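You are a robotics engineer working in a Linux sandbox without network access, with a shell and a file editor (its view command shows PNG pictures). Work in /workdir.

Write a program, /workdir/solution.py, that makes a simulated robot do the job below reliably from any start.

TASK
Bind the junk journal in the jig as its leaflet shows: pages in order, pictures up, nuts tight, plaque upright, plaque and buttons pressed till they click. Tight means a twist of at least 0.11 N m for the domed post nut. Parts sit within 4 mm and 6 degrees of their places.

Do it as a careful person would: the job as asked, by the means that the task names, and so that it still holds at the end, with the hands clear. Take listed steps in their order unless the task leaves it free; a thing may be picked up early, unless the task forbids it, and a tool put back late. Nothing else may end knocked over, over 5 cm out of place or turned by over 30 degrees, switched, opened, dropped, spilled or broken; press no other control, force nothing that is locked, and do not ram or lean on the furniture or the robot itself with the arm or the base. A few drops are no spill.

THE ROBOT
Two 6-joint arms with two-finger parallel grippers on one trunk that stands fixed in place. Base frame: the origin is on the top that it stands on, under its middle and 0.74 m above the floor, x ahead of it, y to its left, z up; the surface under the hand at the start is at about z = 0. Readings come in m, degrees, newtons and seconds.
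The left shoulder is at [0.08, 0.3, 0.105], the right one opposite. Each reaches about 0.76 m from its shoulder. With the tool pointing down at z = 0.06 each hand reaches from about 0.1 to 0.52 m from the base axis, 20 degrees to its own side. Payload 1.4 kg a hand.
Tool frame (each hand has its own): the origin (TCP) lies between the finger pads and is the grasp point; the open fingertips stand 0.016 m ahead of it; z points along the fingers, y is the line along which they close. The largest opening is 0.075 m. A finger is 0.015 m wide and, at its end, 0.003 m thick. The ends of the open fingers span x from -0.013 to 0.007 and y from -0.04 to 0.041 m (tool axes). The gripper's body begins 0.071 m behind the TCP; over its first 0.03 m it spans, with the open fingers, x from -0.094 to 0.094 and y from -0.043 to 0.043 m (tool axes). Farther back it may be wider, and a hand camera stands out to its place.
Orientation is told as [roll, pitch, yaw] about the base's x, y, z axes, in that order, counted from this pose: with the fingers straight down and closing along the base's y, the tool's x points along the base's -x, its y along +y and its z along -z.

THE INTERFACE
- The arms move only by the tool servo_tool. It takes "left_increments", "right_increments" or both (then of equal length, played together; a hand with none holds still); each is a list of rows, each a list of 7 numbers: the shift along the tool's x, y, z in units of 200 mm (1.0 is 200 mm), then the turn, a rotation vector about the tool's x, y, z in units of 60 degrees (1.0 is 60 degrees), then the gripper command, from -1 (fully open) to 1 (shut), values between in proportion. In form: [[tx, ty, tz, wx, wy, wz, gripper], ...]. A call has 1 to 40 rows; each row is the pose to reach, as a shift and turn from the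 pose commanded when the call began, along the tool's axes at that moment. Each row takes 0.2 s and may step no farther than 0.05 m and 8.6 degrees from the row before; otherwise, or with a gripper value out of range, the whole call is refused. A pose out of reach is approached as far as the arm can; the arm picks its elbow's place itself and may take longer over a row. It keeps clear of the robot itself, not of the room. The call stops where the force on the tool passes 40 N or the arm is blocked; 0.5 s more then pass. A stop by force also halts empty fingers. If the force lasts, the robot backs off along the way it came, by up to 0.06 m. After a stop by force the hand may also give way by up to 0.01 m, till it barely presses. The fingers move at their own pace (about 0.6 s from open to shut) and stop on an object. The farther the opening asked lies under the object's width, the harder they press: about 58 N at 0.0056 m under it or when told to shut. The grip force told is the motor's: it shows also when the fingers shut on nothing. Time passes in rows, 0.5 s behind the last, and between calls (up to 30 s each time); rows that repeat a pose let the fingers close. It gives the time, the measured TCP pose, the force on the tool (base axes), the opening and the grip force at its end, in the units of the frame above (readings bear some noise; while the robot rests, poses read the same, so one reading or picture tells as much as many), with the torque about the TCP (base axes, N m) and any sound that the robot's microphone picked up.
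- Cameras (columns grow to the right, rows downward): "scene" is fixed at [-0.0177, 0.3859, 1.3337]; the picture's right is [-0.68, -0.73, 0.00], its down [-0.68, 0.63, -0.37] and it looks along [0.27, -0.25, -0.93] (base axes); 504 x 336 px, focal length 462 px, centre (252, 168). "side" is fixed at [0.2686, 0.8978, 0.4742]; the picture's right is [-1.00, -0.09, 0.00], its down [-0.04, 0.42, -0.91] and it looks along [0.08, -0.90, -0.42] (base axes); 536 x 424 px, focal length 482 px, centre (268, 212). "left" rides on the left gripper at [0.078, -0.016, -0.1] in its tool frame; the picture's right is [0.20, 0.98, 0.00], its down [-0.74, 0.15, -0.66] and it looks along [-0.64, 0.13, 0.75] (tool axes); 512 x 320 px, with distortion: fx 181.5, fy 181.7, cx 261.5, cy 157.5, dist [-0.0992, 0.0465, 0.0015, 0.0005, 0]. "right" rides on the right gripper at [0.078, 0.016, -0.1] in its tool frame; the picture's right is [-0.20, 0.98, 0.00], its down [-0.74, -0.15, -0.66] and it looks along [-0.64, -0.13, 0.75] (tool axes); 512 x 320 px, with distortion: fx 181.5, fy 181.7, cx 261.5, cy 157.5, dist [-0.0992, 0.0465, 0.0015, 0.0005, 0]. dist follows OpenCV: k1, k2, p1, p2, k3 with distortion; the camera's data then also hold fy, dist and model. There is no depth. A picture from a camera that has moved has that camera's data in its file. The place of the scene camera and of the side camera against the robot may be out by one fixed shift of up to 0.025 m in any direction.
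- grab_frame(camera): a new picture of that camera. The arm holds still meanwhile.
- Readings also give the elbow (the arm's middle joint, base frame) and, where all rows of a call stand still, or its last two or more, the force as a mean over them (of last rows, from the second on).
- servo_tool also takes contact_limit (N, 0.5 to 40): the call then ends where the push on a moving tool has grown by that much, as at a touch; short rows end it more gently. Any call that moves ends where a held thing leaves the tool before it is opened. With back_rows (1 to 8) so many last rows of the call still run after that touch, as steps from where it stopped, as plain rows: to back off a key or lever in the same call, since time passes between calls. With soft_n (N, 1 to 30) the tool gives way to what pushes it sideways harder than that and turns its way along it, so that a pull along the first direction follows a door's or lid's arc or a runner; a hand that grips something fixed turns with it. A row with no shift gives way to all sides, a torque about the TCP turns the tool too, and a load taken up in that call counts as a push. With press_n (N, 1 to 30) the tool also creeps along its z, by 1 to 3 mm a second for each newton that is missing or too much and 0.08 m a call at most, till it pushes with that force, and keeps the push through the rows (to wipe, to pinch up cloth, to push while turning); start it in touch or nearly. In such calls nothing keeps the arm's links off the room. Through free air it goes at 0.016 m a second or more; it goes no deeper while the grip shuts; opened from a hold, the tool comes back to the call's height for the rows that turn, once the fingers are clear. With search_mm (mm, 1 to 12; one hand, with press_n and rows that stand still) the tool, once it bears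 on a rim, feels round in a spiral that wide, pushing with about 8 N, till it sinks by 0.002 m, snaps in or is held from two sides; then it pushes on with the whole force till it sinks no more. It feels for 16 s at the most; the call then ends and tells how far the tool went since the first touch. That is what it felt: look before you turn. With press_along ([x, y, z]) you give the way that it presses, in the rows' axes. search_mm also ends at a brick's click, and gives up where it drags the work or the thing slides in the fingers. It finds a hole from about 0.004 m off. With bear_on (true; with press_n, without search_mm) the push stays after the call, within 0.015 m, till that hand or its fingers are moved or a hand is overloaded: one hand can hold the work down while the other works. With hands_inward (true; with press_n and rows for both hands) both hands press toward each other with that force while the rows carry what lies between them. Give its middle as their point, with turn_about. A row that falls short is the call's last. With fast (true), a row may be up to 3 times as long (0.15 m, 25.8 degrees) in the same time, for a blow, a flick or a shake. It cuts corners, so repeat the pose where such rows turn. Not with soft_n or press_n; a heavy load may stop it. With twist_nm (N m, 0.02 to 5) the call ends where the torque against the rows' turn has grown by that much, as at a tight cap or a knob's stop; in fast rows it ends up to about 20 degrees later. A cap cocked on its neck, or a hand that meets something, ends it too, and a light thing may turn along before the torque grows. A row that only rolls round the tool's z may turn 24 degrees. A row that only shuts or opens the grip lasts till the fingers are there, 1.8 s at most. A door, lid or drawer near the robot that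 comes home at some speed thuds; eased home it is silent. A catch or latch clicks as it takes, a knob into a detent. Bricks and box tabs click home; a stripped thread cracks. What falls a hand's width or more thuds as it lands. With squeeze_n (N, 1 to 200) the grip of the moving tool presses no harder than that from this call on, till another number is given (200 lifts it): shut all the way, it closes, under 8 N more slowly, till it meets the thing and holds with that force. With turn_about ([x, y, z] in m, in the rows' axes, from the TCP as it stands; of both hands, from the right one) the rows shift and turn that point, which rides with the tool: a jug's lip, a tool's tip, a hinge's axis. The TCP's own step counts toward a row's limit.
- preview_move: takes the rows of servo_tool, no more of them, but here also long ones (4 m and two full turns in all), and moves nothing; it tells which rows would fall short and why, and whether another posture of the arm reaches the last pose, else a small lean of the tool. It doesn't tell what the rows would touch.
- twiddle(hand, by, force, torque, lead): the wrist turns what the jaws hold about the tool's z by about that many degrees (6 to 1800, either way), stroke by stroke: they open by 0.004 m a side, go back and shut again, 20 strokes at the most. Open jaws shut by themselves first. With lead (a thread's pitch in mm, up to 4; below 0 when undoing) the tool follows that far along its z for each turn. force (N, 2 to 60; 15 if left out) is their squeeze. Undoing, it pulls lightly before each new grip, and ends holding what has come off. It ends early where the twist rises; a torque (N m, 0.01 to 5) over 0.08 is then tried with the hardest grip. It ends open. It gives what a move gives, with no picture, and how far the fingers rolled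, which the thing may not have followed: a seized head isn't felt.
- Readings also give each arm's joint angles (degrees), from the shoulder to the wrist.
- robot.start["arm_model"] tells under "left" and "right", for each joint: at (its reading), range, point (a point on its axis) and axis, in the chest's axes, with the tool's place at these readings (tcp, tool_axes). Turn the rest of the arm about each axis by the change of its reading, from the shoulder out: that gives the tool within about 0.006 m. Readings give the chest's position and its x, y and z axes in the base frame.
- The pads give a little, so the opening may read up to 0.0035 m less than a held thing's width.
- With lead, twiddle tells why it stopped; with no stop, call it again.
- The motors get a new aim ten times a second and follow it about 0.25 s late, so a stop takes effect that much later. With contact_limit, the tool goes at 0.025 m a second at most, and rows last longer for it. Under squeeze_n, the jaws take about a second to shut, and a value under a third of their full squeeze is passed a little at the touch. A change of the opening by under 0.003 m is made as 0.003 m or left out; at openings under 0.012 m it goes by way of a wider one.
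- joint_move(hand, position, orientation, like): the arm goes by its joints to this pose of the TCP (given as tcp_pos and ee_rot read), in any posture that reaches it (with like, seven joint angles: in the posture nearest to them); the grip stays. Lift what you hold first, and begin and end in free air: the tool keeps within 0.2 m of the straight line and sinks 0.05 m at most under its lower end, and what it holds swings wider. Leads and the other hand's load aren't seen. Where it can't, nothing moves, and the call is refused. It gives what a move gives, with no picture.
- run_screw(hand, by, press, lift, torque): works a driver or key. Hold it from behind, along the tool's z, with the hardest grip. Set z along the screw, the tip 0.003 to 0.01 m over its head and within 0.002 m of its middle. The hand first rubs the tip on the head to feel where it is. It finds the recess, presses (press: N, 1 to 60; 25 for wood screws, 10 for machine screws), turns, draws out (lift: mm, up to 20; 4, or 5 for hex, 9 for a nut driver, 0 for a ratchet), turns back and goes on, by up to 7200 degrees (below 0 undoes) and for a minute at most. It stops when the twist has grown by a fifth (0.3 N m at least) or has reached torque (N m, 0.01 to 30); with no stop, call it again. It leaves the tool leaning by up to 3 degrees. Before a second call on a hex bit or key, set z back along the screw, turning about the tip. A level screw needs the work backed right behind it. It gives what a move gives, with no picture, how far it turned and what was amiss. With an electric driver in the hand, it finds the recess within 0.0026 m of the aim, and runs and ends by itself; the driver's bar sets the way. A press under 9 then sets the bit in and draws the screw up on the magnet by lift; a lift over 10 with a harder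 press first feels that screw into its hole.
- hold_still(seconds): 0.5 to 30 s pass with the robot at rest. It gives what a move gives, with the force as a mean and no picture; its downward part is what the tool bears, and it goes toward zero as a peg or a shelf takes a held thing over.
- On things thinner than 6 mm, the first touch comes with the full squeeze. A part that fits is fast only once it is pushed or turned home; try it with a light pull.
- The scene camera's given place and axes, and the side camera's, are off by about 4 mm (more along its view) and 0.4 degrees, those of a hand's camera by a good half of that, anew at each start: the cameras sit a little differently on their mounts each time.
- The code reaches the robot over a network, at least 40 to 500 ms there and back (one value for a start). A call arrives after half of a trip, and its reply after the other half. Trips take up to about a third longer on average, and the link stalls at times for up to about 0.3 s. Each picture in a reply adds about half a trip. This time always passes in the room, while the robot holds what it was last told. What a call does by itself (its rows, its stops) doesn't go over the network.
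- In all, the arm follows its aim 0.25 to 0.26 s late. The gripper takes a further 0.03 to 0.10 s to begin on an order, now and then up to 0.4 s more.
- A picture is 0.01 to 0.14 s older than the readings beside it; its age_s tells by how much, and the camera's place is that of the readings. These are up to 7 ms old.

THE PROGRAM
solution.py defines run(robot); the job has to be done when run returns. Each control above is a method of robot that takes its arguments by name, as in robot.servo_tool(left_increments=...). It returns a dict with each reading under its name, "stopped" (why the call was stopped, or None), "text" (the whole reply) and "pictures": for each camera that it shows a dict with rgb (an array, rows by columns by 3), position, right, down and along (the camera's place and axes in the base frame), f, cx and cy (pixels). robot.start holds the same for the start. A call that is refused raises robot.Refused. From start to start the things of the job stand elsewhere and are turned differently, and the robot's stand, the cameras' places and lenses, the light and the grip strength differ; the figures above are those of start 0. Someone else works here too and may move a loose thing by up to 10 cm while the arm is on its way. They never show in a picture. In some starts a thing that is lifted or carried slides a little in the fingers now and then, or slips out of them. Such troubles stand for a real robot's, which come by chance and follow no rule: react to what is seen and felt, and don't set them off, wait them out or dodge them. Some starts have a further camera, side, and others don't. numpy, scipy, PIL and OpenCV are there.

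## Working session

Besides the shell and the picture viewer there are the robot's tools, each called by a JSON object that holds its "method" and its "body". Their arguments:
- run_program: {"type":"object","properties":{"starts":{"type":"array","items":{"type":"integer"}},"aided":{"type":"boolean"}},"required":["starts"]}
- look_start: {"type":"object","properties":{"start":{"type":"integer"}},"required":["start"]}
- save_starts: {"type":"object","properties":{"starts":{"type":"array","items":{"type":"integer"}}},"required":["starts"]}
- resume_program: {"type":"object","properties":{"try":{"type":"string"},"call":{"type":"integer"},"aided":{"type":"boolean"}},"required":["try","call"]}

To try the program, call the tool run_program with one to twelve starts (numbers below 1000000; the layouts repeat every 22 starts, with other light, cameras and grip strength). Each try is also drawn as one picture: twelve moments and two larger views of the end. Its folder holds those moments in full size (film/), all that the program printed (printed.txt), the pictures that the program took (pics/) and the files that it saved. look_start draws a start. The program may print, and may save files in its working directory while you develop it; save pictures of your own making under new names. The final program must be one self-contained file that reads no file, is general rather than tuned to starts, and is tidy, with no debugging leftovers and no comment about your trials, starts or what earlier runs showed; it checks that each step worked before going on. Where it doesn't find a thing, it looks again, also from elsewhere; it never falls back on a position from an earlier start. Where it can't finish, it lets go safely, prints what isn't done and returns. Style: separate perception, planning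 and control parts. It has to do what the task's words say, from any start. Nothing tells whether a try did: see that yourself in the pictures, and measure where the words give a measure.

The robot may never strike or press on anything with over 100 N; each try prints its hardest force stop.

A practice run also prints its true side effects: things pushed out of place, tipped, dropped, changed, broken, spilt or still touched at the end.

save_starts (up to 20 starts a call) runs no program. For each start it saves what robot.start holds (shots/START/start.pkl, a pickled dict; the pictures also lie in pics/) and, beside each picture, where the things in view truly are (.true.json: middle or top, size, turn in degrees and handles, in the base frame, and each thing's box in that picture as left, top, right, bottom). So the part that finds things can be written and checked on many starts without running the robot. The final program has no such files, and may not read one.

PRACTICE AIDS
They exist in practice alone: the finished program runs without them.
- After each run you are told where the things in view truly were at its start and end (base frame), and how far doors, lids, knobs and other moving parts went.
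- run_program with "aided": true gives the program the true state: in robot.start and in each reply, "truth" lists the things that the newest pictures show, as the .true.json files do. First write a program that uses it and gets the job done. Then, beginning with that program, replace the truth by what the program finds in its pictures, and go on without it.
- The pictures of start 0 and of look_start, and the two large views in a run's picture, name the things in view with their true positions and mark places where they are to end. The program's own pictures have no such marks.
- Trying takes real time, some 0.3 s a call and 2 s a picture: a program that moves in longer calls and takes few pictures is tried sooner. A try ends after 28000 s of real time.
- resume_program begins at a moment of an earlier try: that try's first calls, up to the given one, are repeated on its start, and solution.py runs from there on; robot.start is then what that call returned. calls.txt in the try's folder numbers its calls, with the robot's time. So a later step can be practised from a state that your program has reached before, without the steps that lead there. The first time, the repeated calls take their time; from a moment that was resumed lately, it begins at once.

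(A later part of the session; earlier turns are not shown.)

```bash
cd /workdir && cat src/e_plans_small.py
```

```text
# =============================================================================
# Planning: the small parts
# =============================================================================

PART_ORDER = [("strip", POSTS.mean(0)), ("washer", POSTS[0]), ("washer", POSTS[1]), ("nut", POSTS[0]), ("nut", POSTS[1]),
              ("plaque", STUDS[0]), ("button", STUDS[1]), ("button", STUDS[2])]
TIP_DEPTHS = {"strip": 0.005, "washer": 0.0035, "nut": 0.006, "button": 0.002, "plaque": 0.0025}
LEANS = (-45, -28, -21, -15, -7, 0, 8, 17, 30, 45, 56)
FINGER_ROOM = 0.012
APPROACH = 0.05
HOVER = 0.022
STUD_HEIGHT = 0.0035
THREAD_LEAD = 0.0008
STROKE_STEP = 8
TIGHT = 0.16

# How far below the pin's top each part is sent, how far it must sink to count as being on the pin,
# and the lowest that the pin's top is believed to be, against where it is expected.
SINKING = {"strip": (0.011, 0.0055, -0.003), "washer": (0.008, 0.0033, -0.003), "nut": (0.007, 0.0016, -0.008),
           "button": (0.007, 0.0016, -0.004), "plaque": (0.007, 0.0016, -0.004)}


def table_points(bench):
    """A grid over the table round the jig, wherever a part could lie."""
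    grid = np.array(list(itertools.product(*(np.arange(low + 0.01, high - 0.01, 0.015) for low, high in SEARCH_AREA), [0.008])))
    points = apply(bench.jig, grid)
    free = points[:, 0] > 0.07
    for T, size in ((bench.jig, JIG_SIZE), (bench.rack, RACK_SIZE)):
        free &= (np.abs(apply(inverse(T), points)[:, :2]) > size[:2] / 2 + 0.008).any(1)
    for hand in HANDS:
        free &= np.linalg.norm(points[:, :2] - arm_base(hand)[:2], axis=1) > 0.06
    return points[free]


def next_patch(bench, points):
    """The patch of these points that is most worth a look, its middle first."""
    distance = np.linalg.norm(points[:, None] - points, axis=-1)
    worth = np.exp(-0.5 * (np.linalg.norm(points - bench.jig[:3, 3] - 0.06 * Y, axis=1) / 0.2) ** 2)
    best = np.argmax(np.exp(-0.5 * (distance / 0.07) ** 2) @ worth)
    near = np.argsort(distance[best])[:(distance[best] < 0.13).sum()]
    return points[near[::len(near) // 40 + 1]]


def home_box(hand, tight=False):
    """The room round an arm's foot that it needs for itself; `tight` is the least, when it leans out of the way."""
    return Box(pose(arm_base(hand)), (0.045, 0.045, 0.1) if tight else (0.13, 0.11, 0.3))


def best_lookout(models, bench, postures, sight, seed):
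    """The hand and the posture that suit a sight best; `postures` are those that the arms are in."""
    for _ in range(4):
        choices = []
        for hand, model in models.items():
            q, merit = viewpoints(Space(model, hand_balls(hand, 0), [*obstacles(bench), home_box(other(hand))]), sight, seed)
            merit -= 0.2 * effort(q, postures[hand]) + norm(sight.points[0, :2] - arm_base(hand)[:2])
            choices += [(merit[k], hand, q[k]) for k in np.argsort(-merit)[:1]]
        if choices:
            return max(choices, key=lambda choice: choice[0])[1:]
        sight = sight._replace(cone=sight.cone + 8, distances=(sight.distances[0], sight.distances[1] + 0.04))
    raise Trouble("no hand finds a place to look from")


def is_round(kind):
    return PART_SIZES[kind][0] == PART_SIZES[kind][1]


def seat_of(bench, kind, spot):
    """The pose that a part has when it is home over that spot of the jig."""
    below = {"washer": ["strip"], "nut": ["strip", "washer"]}.get(kind, [])
    return bench.jig @ pose(spot + (stack_top(LEAFLET_ORDER) + sum(PART_SIZES[name][2] for name in below)) * Z)


def spins(kind):
    """The turns about its own z that leave a part as it is."""
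    return pose(R=turns(2, {"strip": [0, 180], "plaque": [0]}.get(kind, np.arange(0, 360, 15))))


def part_balls(kind, T):
    """Balls that cover a part with the pose T."""
    size = np.array(PART_SIZES[kind])
    long = int(np.argmax(size))
    steps = np.linspace(-1, 1, int(size[long] / 0.021) + 1) * max(size[long] / 2 - 0.01, 0)
    return placed(T, np.array([[*(step * np.eye(3)[long] + size[2] / 2 * Z), 0.012] for step in steps]))


def part_outline(kind):
    """Points on the edges of a part, among them those that it can stand on."""
    return np.vstack([apply(solid.T, points) for solid in part_shape(kind) for points in solid.outline(np.array([9, 9, -9]), 0.001)[0]])


def hint_box(hint):
    half = {"strip": (0.072, 0.012), "plaque": (0.013, 0.027)}.get(hint.look, (0.011, 0.011))
    return Box(level(hint.T), (*half, hint.T[2, 3] + (0.009 if hint.look == "brass" else 0.003)))


def small_obstacles(bench, near, reach=0.15, spare=0.002):
    """Boxes round the low things within a hand's reach of a point, widened by `spare`, but for a part that lies there."""
    wider = np.array([spare, spare, 0])
    boxes = [Box(bench.tray, TRAY_SIZE * [0.5, 0.5, 1] + wider), Box(bench.jig, np.array([0.105, 0.011, 0.004]) + wider),
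             Box(bench.jig, (*COVER_SIZE[:2] / 2, stack_top(bench.laid))), *post_boxes(bench)]
    boxes += [Box(pose(arm_base(hand) * [1, 1, 0]), (0.037, 0.1, 0.02)) for hand in HANDS]
    boxes += [Box(part.T, np.array(PART_SIZES[part.kind]) * [0.5, 0.5, 1]) for part in bench.mounted]
    for kind, T in bench.tray_parts():
        if kind == "strip":
            boxes += [Box(level(T) @ pose(side * 0.022 * X), (0.004 + spare, 0.018, T[2, 3])) for side in (-1, 1)]
        elif norm((T[:3, 3] - near)[:2]) > 0.008:
            boxes.append(Box(level(T), (0.009, 0.009, T[2, 3] + 0.002)))
    boxes += [hint_box(hint) for hint in bench.likely_hints() if norm((hint.T[:3, 3] - near)[:2]) > 0.011]
    return [box for box in boxes if box.gap(np.array([[*near, reach]])) < 0]


def work_space(model, bench, near, width, tight=False):
    """The room for a hand that works at a point with a part of that width between its fingers; `tight` spares little."""
    leaflet = max(0.205, near[0] - bench.jig[0, 3] + 0.025)
    boxes = [*obstacles(bench, jig_top=LINING, floor=0.0, leaflet=leaflet), home_box(other(model.hand), tight),
             *small_obstacles(bench, near, spare=0.0 if tight else 0.002)]
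    return Space(model, fine_hand_balls(model.hand, width, width + FINGER_ROOM), boxes, own_gap=0.009 if tight else 0.016)


def fitness(space, tools, distance=APPROACH):
    """How well the arm can work at each tool pose, coming from `distance` behind: about 1 is well, below 0 not at all."""
    q = space.model.joints(np.stack([tools, backed(tools, distance / 3), backed(tools, distance)], 1))
    result = np.minimum((np.minimum(joint_room(q), (np.nan_to_num(q[..., 2]) - 25) / 2).min(1) - 2) / 14, 1)
    able = np.flatnonzero(result > 0)
    if len(able):
        gap = space.gaps(q[able, 0]).min(1)
        result[able] = np.where(gap > 0.0005, result[able], -1)
        able = able[gap > 0.0005]
    if len(able):
        gap = space.gaps(q[able, 1:].reshape(-1, 6)).min(1).reshape(-1, 2)
        result[able] = np.minimum(result[able], np.where(gap > 0.0005, 0.3 + gap / [0.02, 0.03], -1).min(1))
    return result


class Grasp(NamedTuple):
    """A hold on a small part, the width between the fingers, and whether the part can go home in this hold."""
    hold: Hold
    width: float
    final: bool


def pinches(kind, stance):
    """Ways to pinch a part in that stance: the tool's poses in its frame, the widths, and how sure each pinch is."""
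    size, up = PART_SIZES[kind], stance[2, :3]
    if is_round(kind):
        level_line = unit(np.cross(up, Z)) if tilt_of(stance) > 1 else X
        lines = [(turn(Z, angle) @ level_line, size[0]) for angle in range(0, 360, 15)]
    else:
        lines = [(side * np.eye(3)[axis], size[axis]) for side in (-1, 1) for axis in (0, 1) if size[axis] < 0.06]
    found, asides = [], (-0.003, 0, 0.003, *{"strip": (-0.045, 0.045), "plaque": (-0.015, 0.015)}.get(kind, ()))
    shares = (1, 0.7, 0.4) if tilt_of(stance) > 45 else (1, 0.6, 0.2, -0.4 if size[2] > 0.005 else 0.08)
    for (across, width), lean, share, aside in itertools.product(lines, LEANS, shares, asides):
        if abs(across @ up) < 0.45 and (lean * aside <= 0 if abs(aside) < 0.01 else width < 0.03):
            along = turn(across, -lean) @ unit(across * (across @ up) - up)
            R = np.stack([np.cross(across, along), across, along], 1)
            tip = size[2] / 2 * Z + aside * unit(np.cross(across, -up)) + share * TIP_DEPTHS[kind] * along
            sureness = share - 2.5 * np.sqrt(abs(aside)) - 5 * width - abs(across @ up)
            found.append((pose(tip - FINGER_REACH * along, R), width, sureness))
    return (np.array(column) for column in zip(*found))


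def release_lift(hand, hold, width):
    """How far above its seat a part must be let go, because the fingertips reach below it."""
    tips = placed(hold, fine_hand_balls(hand, width))
    return float(np.clip(0.001 - (tips[:, 2] - tips[:, 3]).min(), 0, 0.006))


def best_seat(model, bench, kind, seat, hold, width):
    """The way round in which the arm best gets a held part home, and how well."""
    seats, lift = seat @ spins(kind), max(release_lift(model.hand, hold, width), 0.004)
    space = work_space(model, bench, seat[:3, 3], width)
    merits = fitness(space, shifted(seats, lift * Z) @ hold, POST_TOP + HOVER - seat[2, 3])
    q = model.joints(seats @ hold)
    merits += np.minimum(joint_room(q), 0) - 0.002 * np.nan_to_num(np.abs(q[:, 5]))
    return seats[np.argmax(merits)], merits.max()


def grasp_options(model, bench, kind, stance, seat):
    """Grasps of a part in that stance, and their merits, wherever it lies: the sooner it gets home, the better."""
    options, homes = [], {}
    for T, width, sureness in zip(*pinches(kind, stance)):
        lean, home = np.degrees(np.arccos(max(-1, min(-T[2, 2], 1)))), -1
        if tilt_of(stance) < 3 and (norm(T[:2, 3]) < 1e-4 and lean < 1 if kind == "nut" else lean < 31):
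            way = tuple(np.r_[T[2], () if is_round(kind) else T[:2, [1, 3]].ravel()].round(3))
            if way not in homes:
                homes[way] = best_seat(model, bench, kind, seat, T, width)[1]
            home = homes[way]
        left_over = max(lean - (45 if T[2, 0] < 0 else 28), 0)
        prospect = (1 + min(home, 0.7) if home > 0 else 0) - lean / 60 - (left_over > 20)
        options.append((sureness + prospect, Grasp(Hold(model.hand, T), width, home > 0)))
    return options


def workable(model, bench, near, places, grasps, tight=False):
    """Fitness of each grasp for a part at each of the poses `places`, as an array (places, grasps)."""
    holds, widths = np.array([grasp.hold.T for grasp in grasps]), np.array([grasp.width for grasp in grasps])
    merits = np.zeros((len(places), len(grasps)))
    for width in set(widths):
        tools = (places[:, None] @ holds[widths == width]).reshape(-1, 4, 4)
        merits[:, widths == width] = fitness(work_space(model, bench, near, width, tight), tools).reshape(len(places), -1)
    return np.where(merits > 0, np.minimum(merits, 0.7), -np.inf)


def plan_grasp(models, bench, part, seat, failed=()):
    """The best grasp of a lying part, unlike the holds that have failed; None if there is none."""
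    choices = []
    for model in models.values():
        merits, grasps = zip(*grasp_options(model, bench, part.kind, part.T, seat))
        merits -= 0.7 * np.array([wear(grasp.hold, failed) for grasp in grasps])
        for tight in (False, True):
            choices += zip(workable(model, bench, part_middle(part), part.T[None], grasps, tight)[0] + merits - 1.5 * tight, grasps)
    merit, grasp = max(choices, key=lambda choice: choice[0])
    return grasp if merit > -np.inf else None


def elbow_room(bench, points, near):
    """For points on the table: how far the nearest thing is, but for a part at `near`, and how unhandy they are to the arms."""
    boxes = obstacles(bench)[1:] + small_obstacles(bench, near, reach=1.0)
    room = np.min([box.gap(np.append(points, 0 * points[..., :1], -1)[..., None, :]) for box in boxes], 0)
    return room, np.min([np.abs(np.linalg.norm((points - arm_base(hand))[..., :2], axis=-1) - 0.28) for hand in HANDS], 0)


def plan_drag(models, bench, part):
    """A hand, the pose in which its shut fingers touch a part's top, and the way that takes the part into the open."""
    middle, height = part_middle(part), apply(part.T, part_outline(part.kind))[:, 2].max()
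    ways = np.array([length * turn(Z, angle) @ X for length in (0.03, 0.05, 0.07) for angle in range(0, 360, 15)])
    room, reach = elbow_room(bench, middle * [1, 1, 0] + (part.T[2, 3] + 0.002) * Z + np.linspace(0, ways, 8), middle)
    worth = 25 * np.minimum(room[-1], 0.05) - 8 * reach[-1] - 200 * np.maximum(min(room[0, 0], 0.03) - room.min(0), 0)
    attitudes = Rotation.random(3000, random_state=0).as_matrix()
    tools = pose(R=attitudes[attitudes[:, 2, 2] < -0.5])
    tips = placed(tools, TIP_BALLS[:4])
    lowest = tips[np.arange(len(tips)), np.argmin(tips[..., 2], 1)]
    tools = shifted(tools, [*middle[:2], height] - lowest[:, :3] + lowest[:, 3:] * Z)
    choices = []
    for hand, model in models.items():
        space = work_space(model, bench, middle, 0.0, tight=True)
        start = fitness(space, tools, 0.03)
        for k in np.argsort(-worth)[:12] if start.max() > 0 else ():
            merits = np.minimum(start, fitness(space, shifted(tools, ways[k]), 0.03))
            best = np.argmax(np.where(merits > 0, merits - tools[:, 2, 2], -1))
            choices += [(worth[k] + merits[best], hand, tools[best], ways[k])] * int(merits[best] > 0)
    if not choices:
        raise Trouble(f"no hand can get at the {part.kind} where it lies")
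    return max(choices, key=lambda choice: choice[0])[1:]


def free_spots(bench, kind, near, count=10):
    """Places on the table, well apart, that have room for a part and are handy to the arms."""
    points = table_points(bench) * [1, 1, 0]
    room, reach = elbow_room(bench, points, bench.jig[:3, 3])
    room -= max(PART_SIZES[kind]) / 2
    worth = 25 * np.minimum(room, 0.03) - 3 * reach - np.linalg.norm(points - near, axis=1)
    spots = []
    for k in np.argsort(-worth):
        if len(spots) < count and room[k] > 0.004 and all(norm(points[k] - spot) > 0.03 for _, spot in spots):
            spots.append((worth[k], points[k]))
    return spots


def plan_set_down(models, bench, part, grasp, seat):
    """The pose at which to let a part go on the table, upright if that can be, so that it can be taken better."""
    (hand, hold), kind, yaws = grasp.hold, part.kind, turns(2, np.arange(0, 360, 15))
    middle, outline = PART_SIZES[kind][2] / 2 * Z, part_outline(kind)

    def standing(spot, attitudes):
        return pose(spot - (attitudes @ (outline - middle).T)[:, 2].min(1)[:, None] * Z, attitudes) @ pose(-middle)

    for stance, tips in ((np.eye(3), np.arange(-20, 21, 5)), (part.T[:3, :3], np.zeros(1))):
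        later = {}
        for taker, model in models.items():
            options = sorted(grasp_options(model, bench, kind, pose(R=stance), seat), key=lambda option: option[0])
            later[taker] = list(zip(*{option[1].hold.T[:3, :3].round(2).tobytes(): option for option in options}.values()))
        best, most = None, -np.inf
        for worth, spot in free_spots(bench, kind, part.T[:3, 3]):
            rests = shifted(standing(spot, yaws @ stance), 0.004 * Z)
            outlook = np.max([(workable(models[taker], bench, spot, rests, [grasps[k] for k in top]) + np.array(merits)[top]).max(1)
                              for taker, (merits, grasps) in later.items() for top in [np.argsort(merits)[::-1][:24]]], 0)
            for tip in tips:
                places = standing(spot, yaws @ stance @ turn(hold[:3, 1], tip))
                drop = max(0.001 - Box(pose(-Z), (9, 9, 1)).gap(placed(places[0] @ hold, fine_hand_balls(hand, grasp.width))), 0)
                if drop < 0.005:
                    places = shifted(places, drop * Z)
                    merits = workable(models[hand], bench, spot, places, [grasp])[:, 0] + outlook + worth - 100 * drop - abs(tip) / 30
                    if merits.max() > most:
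                        best, most = places[np.argmax(merits)], merits.max()
        if best is not None:
            return best
    raise Trouble(f"there is no place to set the {kind} down")


def plan_put_away(space, bench, load):
    """A posture in which a hand has its load low over a free part of the table."""
    spots = table_points(bench)[::3] * [1, 1, 0]
    tools = pose(spots, Rotation.random(len(spots) * 40, random_state=0).as_matrix().reshape(40, -1, 3, 3)).reshape(-1, 4, 4)
    balls = placed(tools, space.carried)
    tools[:, 2, 3] += 0.027 - (balls[..., 2] - balls[..., 3]).min(1)
    q, height = space.model.joints(tools), placed(tools, load)[..., 2].max(1)
    for k in np.argsort(np.where(joint_room(q) > 3, height, np.inf))[:300]:
        if space.clearance(q[k, None])[0] > 0.004:
            return q[k]
    raise Trouble("there is no free place on the table")


def next_peck(aims, landings):
    """The aim most likely to find a hole near the origin, after these misses; about half of their slip is real."""
    if not aims:
        return np.zeros(3)
    slip = 0.5 * np.mean(np.subtract(landings, aims), axis=0) * [1, 1, 0]
    grid = np.moveaxis(np.mgrid[-20:21, -20:21, 0:1][..., 0], 0, -1) * 0.00025
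    chance = np.exp(-0.5 * (grid ** 2).sum(-1) / 0.0014 ** 2)
    for place in landings - slip:
        chance *= 1 - 0.9 * np.exp(-(np.linalg.norm(grid[..., :2] - place[:2], axis=-1) / 0.0011) ** 4)
    return grid.reshape(-1, 3)[np.argmax(ndimage.gaussian_filter(chance, 2))] - slip


def is_caught(aims, landings):
    """Whether a part has stayed in one place wherever it was sent, as it does when it is on its pin."""
    sent, went = (np.array(places)[:, :2] - np.mean(places, axis=0)[:2] for places in (aims, landings))
    return (sent ** 2).sum() > 0.005 ** 2 and (sent * went).sum() < 0.4 * (sent ** 2).sum()


def stirring(radius, twist):
    """Small motions once round a circle and back to its middle, with turns to and fro by `twist` degrees."""
    return [*(flat_pose(radius * turn(Z, angle) @ Y, twist * np.sin(np.radians(2 * angle))) for angle in range(0, 360, 45)), pose()]


def stroke_angles(model, bench, seat, hold, width):
    """The turns of a nut, falling from the greatest to the least, through which the hand can follow it from `seat`."""
    angles = np.arange(240, -241, -STROKE_STEP)
    space = work_space(model, bench, seat[:3, 3], width)
    q = model.joints(shifted(seat @ pose(R=turns(2, angles)), 0.004 * Z) @ hold)
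    able = (joint_room(q) > 6) & (space.gaps(q).min(1) > 0) | (angles == 0)
    able[1:] &= ~(np.abs(np.diff(q, axis=0)).max(1) > 20)
    stretches = ndimage.label(able)[0]
    return angles[stretches == stretches[angles == 0]]
```

```bash
cd /workdir && cat src/f_control.py src/c_things_small.py
```

```text
# =============================================================================
# Control
# =============================================================================

FRICTION_LEAD = np.array([0.2, 0.33, 0.45, 0.4, 0.42, 0.4])
PARKED = np.array([0.0, -20.0, 100.0, 65.0, 90.0, 0.0])
RAISED = np.array([0.0, -35.0, 85.0, 80.0, 90.0, 0.0])
RESTS = np.array([[swing, *bend, 90.0, 0.0] for swing in range(-60, 61, 15)
                  for bend in (PARKED[1:4], (-45, 115, 75), RAISED[1:4], (-60, 130, 50))])
JOINT_STIFFNESS = np.array([1.4, 1.4, 1.4, 0.175, 0.175, 0.175])
MOST_ROWS = 40


def persist(step, recover=lambda: None, times=4, troubles=(Trouble, ValueError)):
    """Does a step; after a trouble it recovers and does the step anew, up to that many times in all."""
    for _ in range(times - 1):
        try:
            return step()
        except troubles as trouble:
            print("again, because", trouble)
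            note("AGAIN", trouble, "" if isinstance(trouble, Trouble) else __import__("traceback").format_exc())  #DBG
            recover()
    return step()


class Lag:
    """Running estimate of how far (degrees) each joint stays behind its command, by sag and by friction."""

    def __init__(self):
        self.x, self.doubt = np.r_[np.zeros(6), FRICTION_LEAD], np.diag(np.repeat([0.15, 0.1], 6) ** 2)

    def at(self, heading):
        return self.x[:6] + self.x[6:] * heading

    def learn(self, error, heading, J, travelled):
        """One step of a Kalman filter; J is the arm's Jacobian, through which the scatter of its aim comes."""
        self.doubt += np.diag(np.repeat([0.08, 0.03], 6) ** 2) * min(travelled + 0.03, 1)
        scatter = np.linalg.solve(J, np.diag(np.repeat([0.0005, 0.002], 3)))
        H = np.c_[np.eye(6), np.diag(heading)]
        spread = H @ self.doubt @ H.T + scatter @ scatter.T + np.diag((0.08 + 0.4 * (1 - np.abs(heading))) ** 2)
        gain = self.doubt @ H.T @ np.linalg.inv(spread)
        self.x += gain @ np.clip(error, -2, 2)
        self.doubt -= gain @ H @ self.doubt


class Arm:
    """One arm. Its commands lead the wanted readings by what friction and sag hold back."""

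    def __init__(self, rig, hand):
        self.rig, self.hand, self.width, self.load = rig, hand, MAX_OPENING, NO_BALLS
        self.read(rig.robot.start)
        self.model = ArmModel(hand, inverse(forward(hand, self.q)) @ told_pose(rig.robot.start["pictures"][hand]))
        self.lag, self.empty_force = Lag(), 0.0
        self.lose_command()

    def read(self, reply):
        self.reply, self.q, self.opening = reply, joints_read(self.hand, reply), reply[self.hand + "_opening"]

    @property
    def tool(self):
        return self.model.tool(self.q)

    @property
    def carried(self):
        return np.vstack([hand_balls(self.hand, self.opening), self.load])

    def balls(self, with_load=True):
        return np.vstack(arm_balls(self.model, self.q, self.carried if with_load else hand_balls(self.hand, self.opening)))

    @property
    def holding(self):
        """Shut on even a thin card, the fingers press harder than when they are shut on nothing."""
        force = self.reply[self.hand + "_gripper_force"]
        return force > (4 if self.opening > 0.002 else self.empty_force + 7)

    def check_load(self):
        if len(self.load) and not self.holding:
            raise Trouble(f"the {self.hand} hand has lost what it held")

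    def feel_empty(self):
        self.grip(0.0)
        self.grip(0.0)
        self.empty_force = self.reply[self.hand + "_gripper_force"]

    def lose_command(self):
        """After a stop the commanded pose is known only roughly."""
        self.goal, self.heading, self.command, self.in_step = self.q, np.zeros(6), forward(self.hand, self.q), False

    def get_in_step(self):
        """Makes the pose as it reads the commanded one; for free air only."""
        if not self.in_step:
            self.lose_command()
            self.rig.call("joint_move", hand=self.hand, position=list(self.reply[self.hand + "_tcp_pos"]),
                          orientation=list(self.reply[self.hand + "_ee_rot"]))
            self.in_step = True

    def aim(self, q):
        self.heading = np.clip(self.heading + (q - self.goal) / 0.15, -1, 1)
        self.goal = q
        return forward(self.hand, q + self.lag.at(self.heading))

    def send(self, aims, **options):
        """Plays commanded poses and returns why the call stopped, if it did."""
        steps = [difference(self.command, T) for T in aims]
        rows = [[*(d[:3] / 0.2).tolist(), *(np.degrees(d[3:]) / 60).tolist(), 1 - 2 * self.width / MAX_OPENING] for d in steps]
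        self.command = aims[-1]
        reply = self.rig.call("servo_tool", **{self.hand + "_increments": rows}, **options)
        stopped = reply["stopped"] or ("out of reach" if "out of reach" in reply["text"] else None)
        if stopped:
            self.lose_command()
        return stopped

    def follow(self, postures, free=True, **options):
        """Goes through the postures, one a row, and learns from the error that is left in free air."""
        before, aims = self.q, [self.command]
        for q in postures:
            origin = aims[-1]
            d = difference(origin, self.aim(q))
            count = int(max(norm(d[:3]) / 0.048, np.degrees(norm(d[3:])) / 8.3)) + 1
            aims += [origin @ nudge(d * n / count) for n in range(1, count + 1)]
        for n in range(1, len(aims), MOST_ROWS):
            stopped = self.send(aims[n:n + MOST_ROWS], **options)
            if stopped:
                raise Stop(f"the {self.hand} arm was stopped: {stopped}")
        note("move", self.hand[0], len(postures), "q", self.q.round(0), "err", (self.goal - self.q).round(2), "hd", self.heading.round(1), "mm", (1e3 * (self.model.tool(self.goal) - self.tool)[:3, 3]).round(1), self.lag.x.round(2))  #DBG
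        if free and self.in_step and norm(self.shortfall) < 0.012:
            self.lag.learn(self.goal - self.q, self.heading, jacobian(self.hand, self.q), effort(before, self.q))

    @property
    def shortfall(self):
        """The way from where the tool is to where it was sent."""
        return (self.model.tool(self.goal) - self.tool)[:3, 3]

    def glide(self, *poses, step=0.008, free=True):
        """Moves the tool along straight lines through the poses."""
        postures = self.goal[None]
        for T in poses:
            postures = np.vstack([postures, straight_way(self.model, postures[-1], T, step)])
            if joint_room(postures[1:]).min() < min(0, joint_room(self.goal) - 0.5):
                raise Trouble(f"the {self.hand} arm can't go straight there")
        self.follow(postures[1:], free)

    def withdraw(self, distance, space=None):
        """Draws the hand back along its fingers as far as the joints allow, and the space if one is given."""
        postures = straight_way(self.model, self.goal, backed(self.tool, distance), 0.007)
        able = joint_room(postures) > 0
        if space:
            able &= space.clearance(postures) > min(space.clearance(self.q[None])[0] - 0.003, 0.008)
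        if able[0]:
            self.follow(postures[np.minimum.accumulate(able)], free=space is None)

    def rise(self, swing):
        """Lifts the hand high above all that may stand on the table, and then swings the arm to that angle."""
        self.get_in_step()
        lifted = np.r_[self.q[0], max(self.q[1] - 25, RAISED[1]), self.q[2:]]
        way = [self.q, lifted, np.r_[self.q[0], RAISED[1:]], np.r_[swing, RAISED[1:]]]
        self.follow(Space(self.model, self.carried, []).paced(way))

    def grip(self, width):
        self.width = float(width)
        self.send([self.command] * 2)

    def push(self, rest, point, force):
        """From the posture `rest`, bears straight down on a point with about that force, by the joints' own springs."""
        torques = np.degrees(jacobian(self.hand, rest, point)[:3].T @ (-force * Z))
        pressed = np.clip(rest + torques / JOINT_STIFFNESS, JOINT_RANGE[:, 0] + 1.5, JOINT_RANGE[:, 1] - 1.5)
        with suppress(Stop):
            self.follow(np.linspace(self.goal, pressed, 4)[1:], free=False)

    def twist(self, postures, torque):
        """Turns what is held through the postures; tells whether it bore that torque before their end."""
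        try:
            self.follow(postures, free=False, twist_nm=torque)
        except Stop as stop:
            return "torque" in str(stop)
        return False

    def look(self, fine=False):
        """A picture from the hand; `fine` counts only the slender ends of the fingers as hiding things."""
        picture = self.rig.picture(self.hand)
        self.q = joints_for(self.hand, told_pose(picture) @ inverse(self.model.told_mount))
        balls = self.rig.balls()
        if fine:
            balls = np.vstack([self.rig.arms[other(self.hand)].balls(), placed(self.tool, fine_hand_balls(self.hand, self.opening))])
        return View(picture, self.tool @ self.model.mount, balls)


class Rig:
    """The robot with both of its arms."""

    def __init__(self, robot):
        self.robot, self.sounds = robot, []
        self.arms = {hand: Arm(self, hand) for hand in HANDS}
        self.models = {hand: arm.model for hand, arm in self.arms.items()}

    def call(self, name, **arguments):
        try:
            reply = getattr(self.robot, name)(**arguments)
        except self.robot.Refused as refusal:
            for arm in self.arms.values():
                arm.lose_command()
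            raise Trouble(f"{name} was refused: {refusal}") from refusal
        for arm in self.arms.values():
            arm.read(reply)
        self.sounds += [line for line in reply["text"].splitlines() if line.startswith("heard")]
        return reply

    def heard(self, *sounds):
        return any(sound in line for line in self.sounds for sound in sounds)

    def picture(self, camera):
        return self.robot.grab_frame(camera=camera)["pictures"][camera]

    def balls(self):
        return np.vstack([arm.balls(with_load=False) for arm in self.arms.values()])

    def scene(self, picture=None):
        picture = picture or self.picture("scene")
        return View(picture, told_pose(picture), self.balls())

    def space(self, arm, boxes):
        return Space(arm.model, arm.carried, boxes, self.arms[other(arm.hand)].balls())

    def travel(self, arm, q, boxes, make_way=True):
        """Takes an arm to a posture round all obstacles; if allowed, the other arm goes out of the way."""
        def go():
            arm.get_in_step()
            if make_way:
                self.make_way(arm, q[None], boxes)
            try:
                way = self.space(arm, boxes).route(arm.goal, q)
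            except Trouble:
                if not make_way:
                    raise
                self.make_way(arm, np.linspace(arm.goal, q, 6), boxes, 0.12)
                way = self.space(arm, boxes).route(arm.goal, q)
            arm.follow(self.space(arm, boxes).paced(way))

        if not joint_room(q) > 0:
            raise Trouble(f"the place is out of the {arm.hand} arm's reach")
        persist(go, arm.check_load, 3, Stop)

    def make_way(self, arm, postures, boxes, gap=0.055):
        """Puts the other arm to rest elsewhere if it is nearer than `gap` to this arm in one of the postures."""
        idle = self.arms[other(arm.hand)]
        swept = np.concatenate(arm_balls(arm.model, postures, arm.carried), -2).reshape(-1, 4)
        if ball_gap(idle.balls(), swept) < gap:
            room = np.minimum(Space(idle.model, idle.carried, [], swept).gaps(RESTS)[:, -1], gap + 0.05)
            clearance = np.minimum(self.space(idle, boxes).clearance(RESTS), 0.04)
            self.travel(idle, RESTS[np.argmax(room + 5 * clearance - 0.02 * effort(RESTS, PARKED))], boxes, False)
# =============================================================================
# Perception: the small parts, and all that is known of the bench
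# =============================================================================

SEARCH_AREA = np.array([[-0.26, 0.215], [-0.22, 0.345]])
TRAY_SIZE = np.array([0.24, 0.15, 0.008])
TRAY_SEATS = [("strip", (0.045, 0.045, 0.016)), ("washer", (0.085, -0.035, 0.017)), ("washer", (0.04, -0.035, 0.017))]
PART_SIZES = {"strip": (0.142, 0.022, 0.004), "washer": (0.018, 0.018, 0.002), "nut": (0.02, 0.02, 0.0175),
              "button": (0.02, 0.02, 0.007), "plaque": (0.024, 0.052, 0.008)}
LOOKS = {"strip": "strip", "washer": "brass", "nut": "brass", "button": "button", "plaque": "plaque"}
PART_MATCH = 0.17
PART_COUNTS = {"strip": 1, "brass": 4, "button": 2, "plaque": 1}

# How dark the plaque's face is, by the millimetre, as it looks when upright.
GREETINGS = np.array([[float(c) for c in row] for row in """
10000000000000000000000000000000000000000000011
10000000000000000000000000000000000000000000011
10000112110000000000000000111000000000000000011
10001234321000000000000111232100000000000000001
10012354432110000000111233343100100111111100001
10013553332222222222222576443222221233222211001
10014642123555555545655797664466643566656531001
10014653235677888789875786676688966888878741001
10013665556655798679864686676788866889878842001
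10012478755543576456643565565666654799766631001
10001368633321233223322233333333322477533211001
10001466421110111111110111111111111465211100001
10001243210000000000000000000000001232100000001
10000111100000000000000000000000000111000000001
10000000000000000000000000000000000000000000001
10000000000000000000000000000000000000000000001
11000000000000000000000000000000000000000001111
""".split()], np.float32)[::-1, ::-1]


class Part(NamedTuple):
    """A small part and the pose of the middle of its underside."""
    kind: str
    T: np.ndarray


class Hint(NamedTuple):
    """Something on the table that looks like a part: what it looks like, how much so, and how good the view was."""
    look: str
    strength: float
    T: np.ndarray
    quality: float


def part_shape(kind):
    size = PART_SIZES[kind]
    middle = size[2] / 2 * Z
    if kind == "strip":
        return [Block(middle, size, (80, 55, 48))] + [Round((x, 0, size[2]), 0.0057, 2e-5, UNKNOWN) for x in POSTS[:, 0]]
    if kind == "washer":
        return [Round(middle, size[0], size[2], (150, 120, 50), by_hue=True), Round(2 * middle, 0.0058, 2e-5, UNKNOWN)]
    if kind == "nut":
        return [Round(z * Z, diameter, height, (160, 115, 45), by_hue=True)
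                for z, diameter, height in ((0.009, 0.02, 0.009), (0.00225, 0.013, 0.0045), (0.0148, 0.0085, 0.0026))]
    if kind == "button":
        return [Round(middle, size[0], size[2], (25, 100, 105), by_hue=True)]
    return [Block(middle, size, (75, 45, 35), (215, 205, 185))]


def part_middle(part):
    return apply(part.T, PART_SIZES[part.kind][2] / 2 * Z)


def tilt_of(T):
    """Degrees by which the z axis is off the vertical."""
    return float(np.degrees(np.arccos(np.clip(T[2, 2], -1, 1))))


def tray_shape():
    return [Block(TRAY_SIZE[2] / 2 * Z, TRAY_SIZE, (205, 145, 85), by_hue=True)]


class Bench:
    """What is known of the things on the table."""

    def __init__(self, jig):
        self.jig, self.rack, self.tray = jig, None, None
        self.leans = dict.fromkeys(range(len(SLOTS)), LEAN)
        self.laid, self.mounted, self.hints = [], [], []

    def without_last(self):  #DBG
        b = __import__("copy").copy(self); b.mounted = b.mounted[:-1]; return b  #DBG
    def sheet_in(self, slot):
        return self.rack @ slot_pose(slot, self.leans[slot])

    def solids(self):
        """Poses and shapes of the jig, the rack and the parts on the journal."""
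        rack = [] if self.rack is None else [(self.rack, rack_shape(self.leans))]
        return [(self.jig, jig_shape(self.laid)), *rack, *((part.T, part_shape(part.kind)) for part in self.mounted)]

    def ground(self, points):
        """Height of what lies flat under the points: the table, the tray or the jig's clamps."""
        x, y = np.abs(np.moveaxis(apply(inverse(self.jig), points), -1, 0))[:2]
        on_tray = (np.abs(apply(inverse(self.tray), points)[..., :2]) < TRAY_SIZE[:2] / 2).all(-1)
        return np.maximum(TRAY_SIZE[2] * on_tray, 0.004 * ((x < 0.105) & (y < 0.011)))

    def forget(self, look, point, radius=0.013):
        self.hints = [hint for hint in self.hints if hint.look != look or norm((hint.T[:3, 3] - point)[:2]) > radius]

    def expect(self, part):
        """Notes that a part is known to lie there."""
        self.forget(LOOKS[part.kind], part_middle(part))
        self.hints.append(Hint(LOOKS[part.kind], 5.0, level(pose(part_middle(part), part.T[:3, :3]), part.T[2, 3] + 0.008), 9.0))

    def take_in(self, view):
        """Takes over the hints of a view, wherever it shows the table about as well as the earlier views did."""
        round_about = 0.011 * np.array([X, Y, -X, -Y]) + 0.003 * Z
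        self.hints = [hint for hint in self.hints if view_quality(view, self, hint.T[:3, 3] + round_about).min() < 0.7 * hint.quality]
        self.hints += [new for new in spot_parts(view, self)
                       if all(old.look != new.look or norm((old.T - new.T)[:2, 3]) > 0.013 for old in self.hints)]

    def tray_parts(self):
        return [Part(kind, self.tray @ pose(seat)) for kind, seat in TRAY_SEATS]

    def likely_hints(self):
        """The strongest hints, as many of each look as there are parts still to be mounted."""
        left = Counter(PART_COUNTS) - Counter(LOOKS[part.kind] for part in self.mounted)
        ranked = sorted((hint for hint in self.hints if hint.strength > 1.3), key=lambda hint: -hint.strength)
        return [hint for look, count in left.items() for hint in [hint for hint in ranked if hint.look == look][:count]]


def find_bench(view):
    """The bench as a picture of the whole scene shows it, or None if the jig or the rack isn't seen well."""
    jig = find_on_table(view, jig_shape(), ((0.15, 0.45), (-0.36, 0.24)), [0], 3)
    note("scene jig", jig.T[:3, 3], jig.match)  #DBG
    if jig is None or jig.match < GOOD_MATCH - 0.03:
        return None
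    x, y = jig.T[:2, 3]
    bench = Bench(flat_pose((x, y, 0), 0))
    rack = find_on_table(view, rack_shape(bench.leans), ((x - 0.1, x + 0.19), (y - 0.3, y - 0.16)), range(-30, 31, 6), 6)
    show(rack, "scene_rack", rack.T[:3, 3] * 1e3, yaw_of(rack.T))  #DBG
    if rack is None or rack.match < GOOD_MATCH - 0.03:
        return None
    bench.rack = level(rack.T)
    return bench


def blobs(measure, valid, points, step, threshold):
    """Places where a measure stands out from its surroundings over the size of a small part, and by how many thresholds."""
    weight = valid.astype(np.float32)
    centre, surround = (cv2.GaussianBlur(measure * weight, (0, 0), s / step) / (cv2.GaussianBlur(weight, (0, 0), s / step) + 0.02)
                        for s in (0.004, 0.016))
    rise = (centre - surround) * valid / threshold
    peaks = (rise == ndimage.maximum_filter(rise, int(0.02 / step))) & (rise > 1)
    return [(strength, pose(point)) for strength, point in zip(rise[peaks], points[peaks])]


def lettering(light, valid, points, step):
    """Poses at which the brightness of a plan looks roughly like the plaque's word."""
    size = int(0.052 / step) | 1
    light = cv2.GaussianBlur(light, (0, 0), 0.0008 / step) - cv2.GaussianBlur(light, (0, 0), 0.012 / step)
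    best, yaws = np.zeros_like(light), np.zeros_like(light)
    for yaw in range(0, 360, 8):
        M = cv2.getRotationMatrix2D(np.array(GREETINGS.shape[::-1]) / 2 - 0.5, yaw, 0.001 / step)
        M[:, 2] += size // 2 + 0.5 - np.array(GREETINGS.shape[::-1]) / 2
        inside = np.float32(cv2.warpAffine(np.ones_like(GREETINGS), M, (size, size)) > 0.99)
        word = -cv2.warpAffine(GREETINGS, M, (size, size))
        word = (word - word[inside > 0].mean()) * inside
        mean, square = (cv2.filter2D(image, -1, inside / inside.sum()) for image in (light, light ** 2))
        score = cv2.filter2D(light, -1, word / norm(word)) / np.sqrt((np.abs(square - mean ** 2) + 0.001) * inside.sum())
        yaws[score > best] = yaw
        best = np.maximum(best, score)
    best *= ndimage.minimum_filter(valid, int(0.016 / step))
    peaks = (best == ndimage.maximum_filter(best, int(0.04 / step))) & (best > 0.6)
    return [flat_pose(point, yaw) for point, yaw in zip(points[peaks], yaws[peaks])]


def word_match(view, face):
    """How well the plaque's word is seen on the x-y plane of `face`, leaving out all that a plain stripe would show too."""
    def detail(image):
        image = image - image.mean(-1, keepdims=True)
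        return image - image.mean(-2, keepdims=True)

    light = cv2.GaussianBlur(tones(view.plan(face, (0.0101, 0.0261), 0.001)[0])[..., 0], (0, 0), 0.7)
    seen, word = detail(np.lib.stride_tricks.sliding_window_view(light, GREETINGS.shape)), -detail(GREETINGS)
    return float(((seen * word).sum((-1, -2)) / norm(word) / np.sqrt((seen ** 2 + 1e-4).sum((-1, -2)))).max())


def read_plaque(view, face):
    """How well the word is seen, in thresholds, and the pose of the face turned so that the word reads right."""
    match, face = max(((word_match(view, face @ flat_pose((0, 0, 0), yaw)), face @ flat_pose((0, 0, 0), yaw)) for yaw in (0, 180)),
                      key=lambda found: found[0])
    return match / 0.6, face


def view_quality(view, bench, points):
    """How well the view shows these points near the table: 0 if hidden, 1 from 0.3 m straight above."""
    clear = cast(view.eye, points.reshape(-1, 3), bench.solids(), UNKNOWN)[1].reshape(points.shape[:-1]) > 1.0
    distance = np.linalg.norm(points - view.eye, axis=-1)
    return (clear & view.shows(points)) * 0.3 * (view.eye[2] - points[..., 2]) ** 2 / distance ** 3


def spot_parts(view, bench, step=0.0015):
    """Hints of brass, of buttons and of the plaque on the table round the jig."""
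    image, _, points = view.plan(bench.jig @ pose((*SEARCH_AREA.mean(1), 0.01)), np.ptp(SEARCH_AREA, axis=1) / 2, step)
    valid = view_quality(view, bench, points) > 0.3
    if not valid.any():
        return []
    light, warmth, green = np.moveaxis(tones(image), -1, 0)
    found = {"brass": blobs((green - 0.05 * warmth) * (warmth > 0), valid, points, step, 0.06),
             "button": blobs(green - warmth, valid, points, step, 0.35),
             "plaque": [read_plaque(view, face) for face in lettering(light, valid, points, step)]}
    hints = []
    for look, places in found.items():
        for strength, T in (place for place in places if place[0] > 1):
            ray = view.eye - T[:3, 3]
            raised = shifted(T, ray / ray[2] * bench.ground(T[:3, 3]))
            hints.append(Hint(look, strength, raised, float(view_quality(view, bench, T[None, :3, 3])[0])))
    return hints


def spot_strip(view, bench, near):
    """Hints of the strip on the table round a point."""
    fit = find_on_table(view, part_shape("strip"), [(middle - 0.14, middle + 0.14) for middle in near[:2]], range(0, 180, 6), 6)
    return [Hint("strip", 1 + fit.match, level(fit.T, 0.008), 9.0)] if fit and fit.match > PART_MATCH else []


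def resting(bench, kind, T):
    """The pose in which a part rests upright with its middle over T, or leans on an edge there."""
    size, foot = np.array(PART_SIZES[kind]), np.array(list(itertools.product(np.linspace(-1, 1, 9), repeat=2)))
    if size[0] == size[1]:
        foot = foot[np.linalg.norm(foot, axis=1) <= 1]
    foot = np.c_[foot * (0.005 if kind == "nut" else size[:2] / 2 - 0.0015), np.zeros(len(foot))]
    heights = bench.ground(apply(level(T), foot))
    if kind == "nut" or np.ptp(heights) == 0:
        return level(T, heights.max())
    height, *slope = linprog([1, 0, 0], -np.c_[np.ones(len(foot)), foot[:, :2]], -heights, bounds=[(0, 1), (-1, 1), (-1, 1)]).x
    R = rotation(np.cross(Z, [-slope[0], -slope[1], 1]) * np.sinc(np.arctan(norm(slope)) / np.pi) ** -1 / norm([*slope, 1]))
    return level(T, height + size[2] / 2) @ pose(R=R) @ pose(-size[2] / 2 * Z)


def stances(bench, kind, T):
    """The poses that a part may have if its middle is over T."""
    for seat in bench.tray_parts():
        if seat.kind == kind and norm((seat.T - T)[:2, 3]) < 0.008:
            return [level(T, seat.T[2, 3])]
    upright = resting(bench, kind, T)
    if kind != "nut":
        return [upright]
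    lying = [flat_pose(0.01 * Z, yaw) @ pose(R=turn(Y, 90)) @ pose(-0.009 * Z) for yaw in range(0, 360, 30)]
    return [upright] + [level(T, float(bench.ground(T[:3, 3]))) @ side for side in lying]


def surroundings(bench):
    return [*bench.solids(), (bench.tray, tray_shape())]


def refit_part(view, bench, part, shift, rise, tilt, yaw, tries=300):
    """Fits a lying part, given the doubts about its place, its height, its tilt and its yaw."""
    middle = PART_SIZES[part.kind][2] / 2 * Z
    yaw = 0 if PART_SIZES[part.kind][0] == PART_SIZES[part.kind][1] and tilt_of(part.T) < 1 else yaw
    loose = freedoms((shift, shift, rise), (tilt, tilt, yaw), part.T[:3, :3].T, middle)
    return Fit([view], part_shape(part.kind), part.T, loose, surroundings(bench), TABLE).search(tries, pixels=2.5)


def find_tray(view, bench):
    x, y = bench.jig[:2, 3]
    return find_on_table(view, tray_shape(), ((x - 0.15, x + 0.15), (y + 0.13, y + 0.28)), range(-42, 55, 6), 8)


def has_hole(view, washer):
    """Whether the middle of a round brass part is darker and less yellow than its rim, as it is on a washer."""
    face = washer @ pose(PART_SIZES["washer"][2] * Z)
    image, _, points = view.plan(face, (0.008, 0.008), 0.0005)
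    radius = np.linalg.norm(points - face[:3, 3], axis=-1)
    light, _, green = tones(image)[radius < 0.002].mean(0) - np.median(tones(image)[np.abs(radius - 0.0065) < 0.001], axis=0)
    return light < 0 and green < -0.065


def knurl_evidence(view, nut):
    """Above 0 where the stripes that a nut shows when it lies on its side run along the axis of this pose."""
    middle = part_middle(Part("nut", nut))
    facing = unit(view.eye - middle)
    across = unit(np.cross(nut[:3, 2], facing))
    image, _, points = view.plan(pose(middle, np.stack([across, np.cross(facing, across), facing], 1)), (0.008, 0.008), 0.0005)
    a, b = (slope[np.linalg.norm(points - middle, axis=-1) < 0.007] for slope in np.gradient(tones(image)[..., 0]))
    weight = 1 / (np.hypot(a, b) + 0.02)
    return float(weight @ (a * a - b * b) / (weight @ (a * a + b * b) + 1e-9)) - 0.33


def locate_lying(view, bench, kind, T):
    """The best fit of a part of that kind whose middle is near T."""
    fits = []
    for stance in stances(bench, kind, T):
        leans = kind != "nut" and tilt_of(stance) > 1
        fits.append(refit_part(view, bench, Part(kind, stance), 0.003, 0.002 if leans else 0.0005, 6 * leans, 8))
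    return max(fits, key=lambda fit: fit.match + (0.25 * knurl_evidence(view, fit.T) if tilt_of(fit.T) > 70 else 0))


def identify(view, bench, kind, T):
    """The part of that kind which the view shows near T, or None."""
    fit = locate_lying(view, bench, kind, T)
    show(fit, "lying_" + kind, round(tilt_of(fit.T)), fit.T[:3, 3] * 1e3)  #DBG
    part = Part(kind, fit.T)
    if fit.match < PART_MATCH:
        return None
    if LOOKS[kind] == "brass":
        washer = fit if kind == "washer" else locate_lying(view, bench, "washer", T)
        return part if (washer.match > PART_MATCH and has_hole(view, washer.T)) == (kind == "washer") else None
    if kind == "plaque":
        face = pose(PART_SIZES[kind][2] * Z)
        strength, top = read_plaque(view, part.T @ face)
        return Part(kind, top @ inverse(face)) if strength > 1.2 else None
    return part


def locate_in_hand(view, bench, part, tool, slip=0.0015):
    """Fits a held part, which may lie otherwise between the pads than thought, or have slid."""
    middle = PART_SIZES[part.kind][2] / 2 * Z
    loose = freedoms((slip + 0.0005, 0.0015, slip / 2), (0.5, 1200 * slip, 0 if part.kind in ("nut", "washer", "button") else 0.7),
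                     part.T[:3, :3].T @ tool[:3, :3], middle)
    return Fit([view], part_shape(part.kind), part.T, loose, surroundings(bench)).search(600, pixels=2.5)
```

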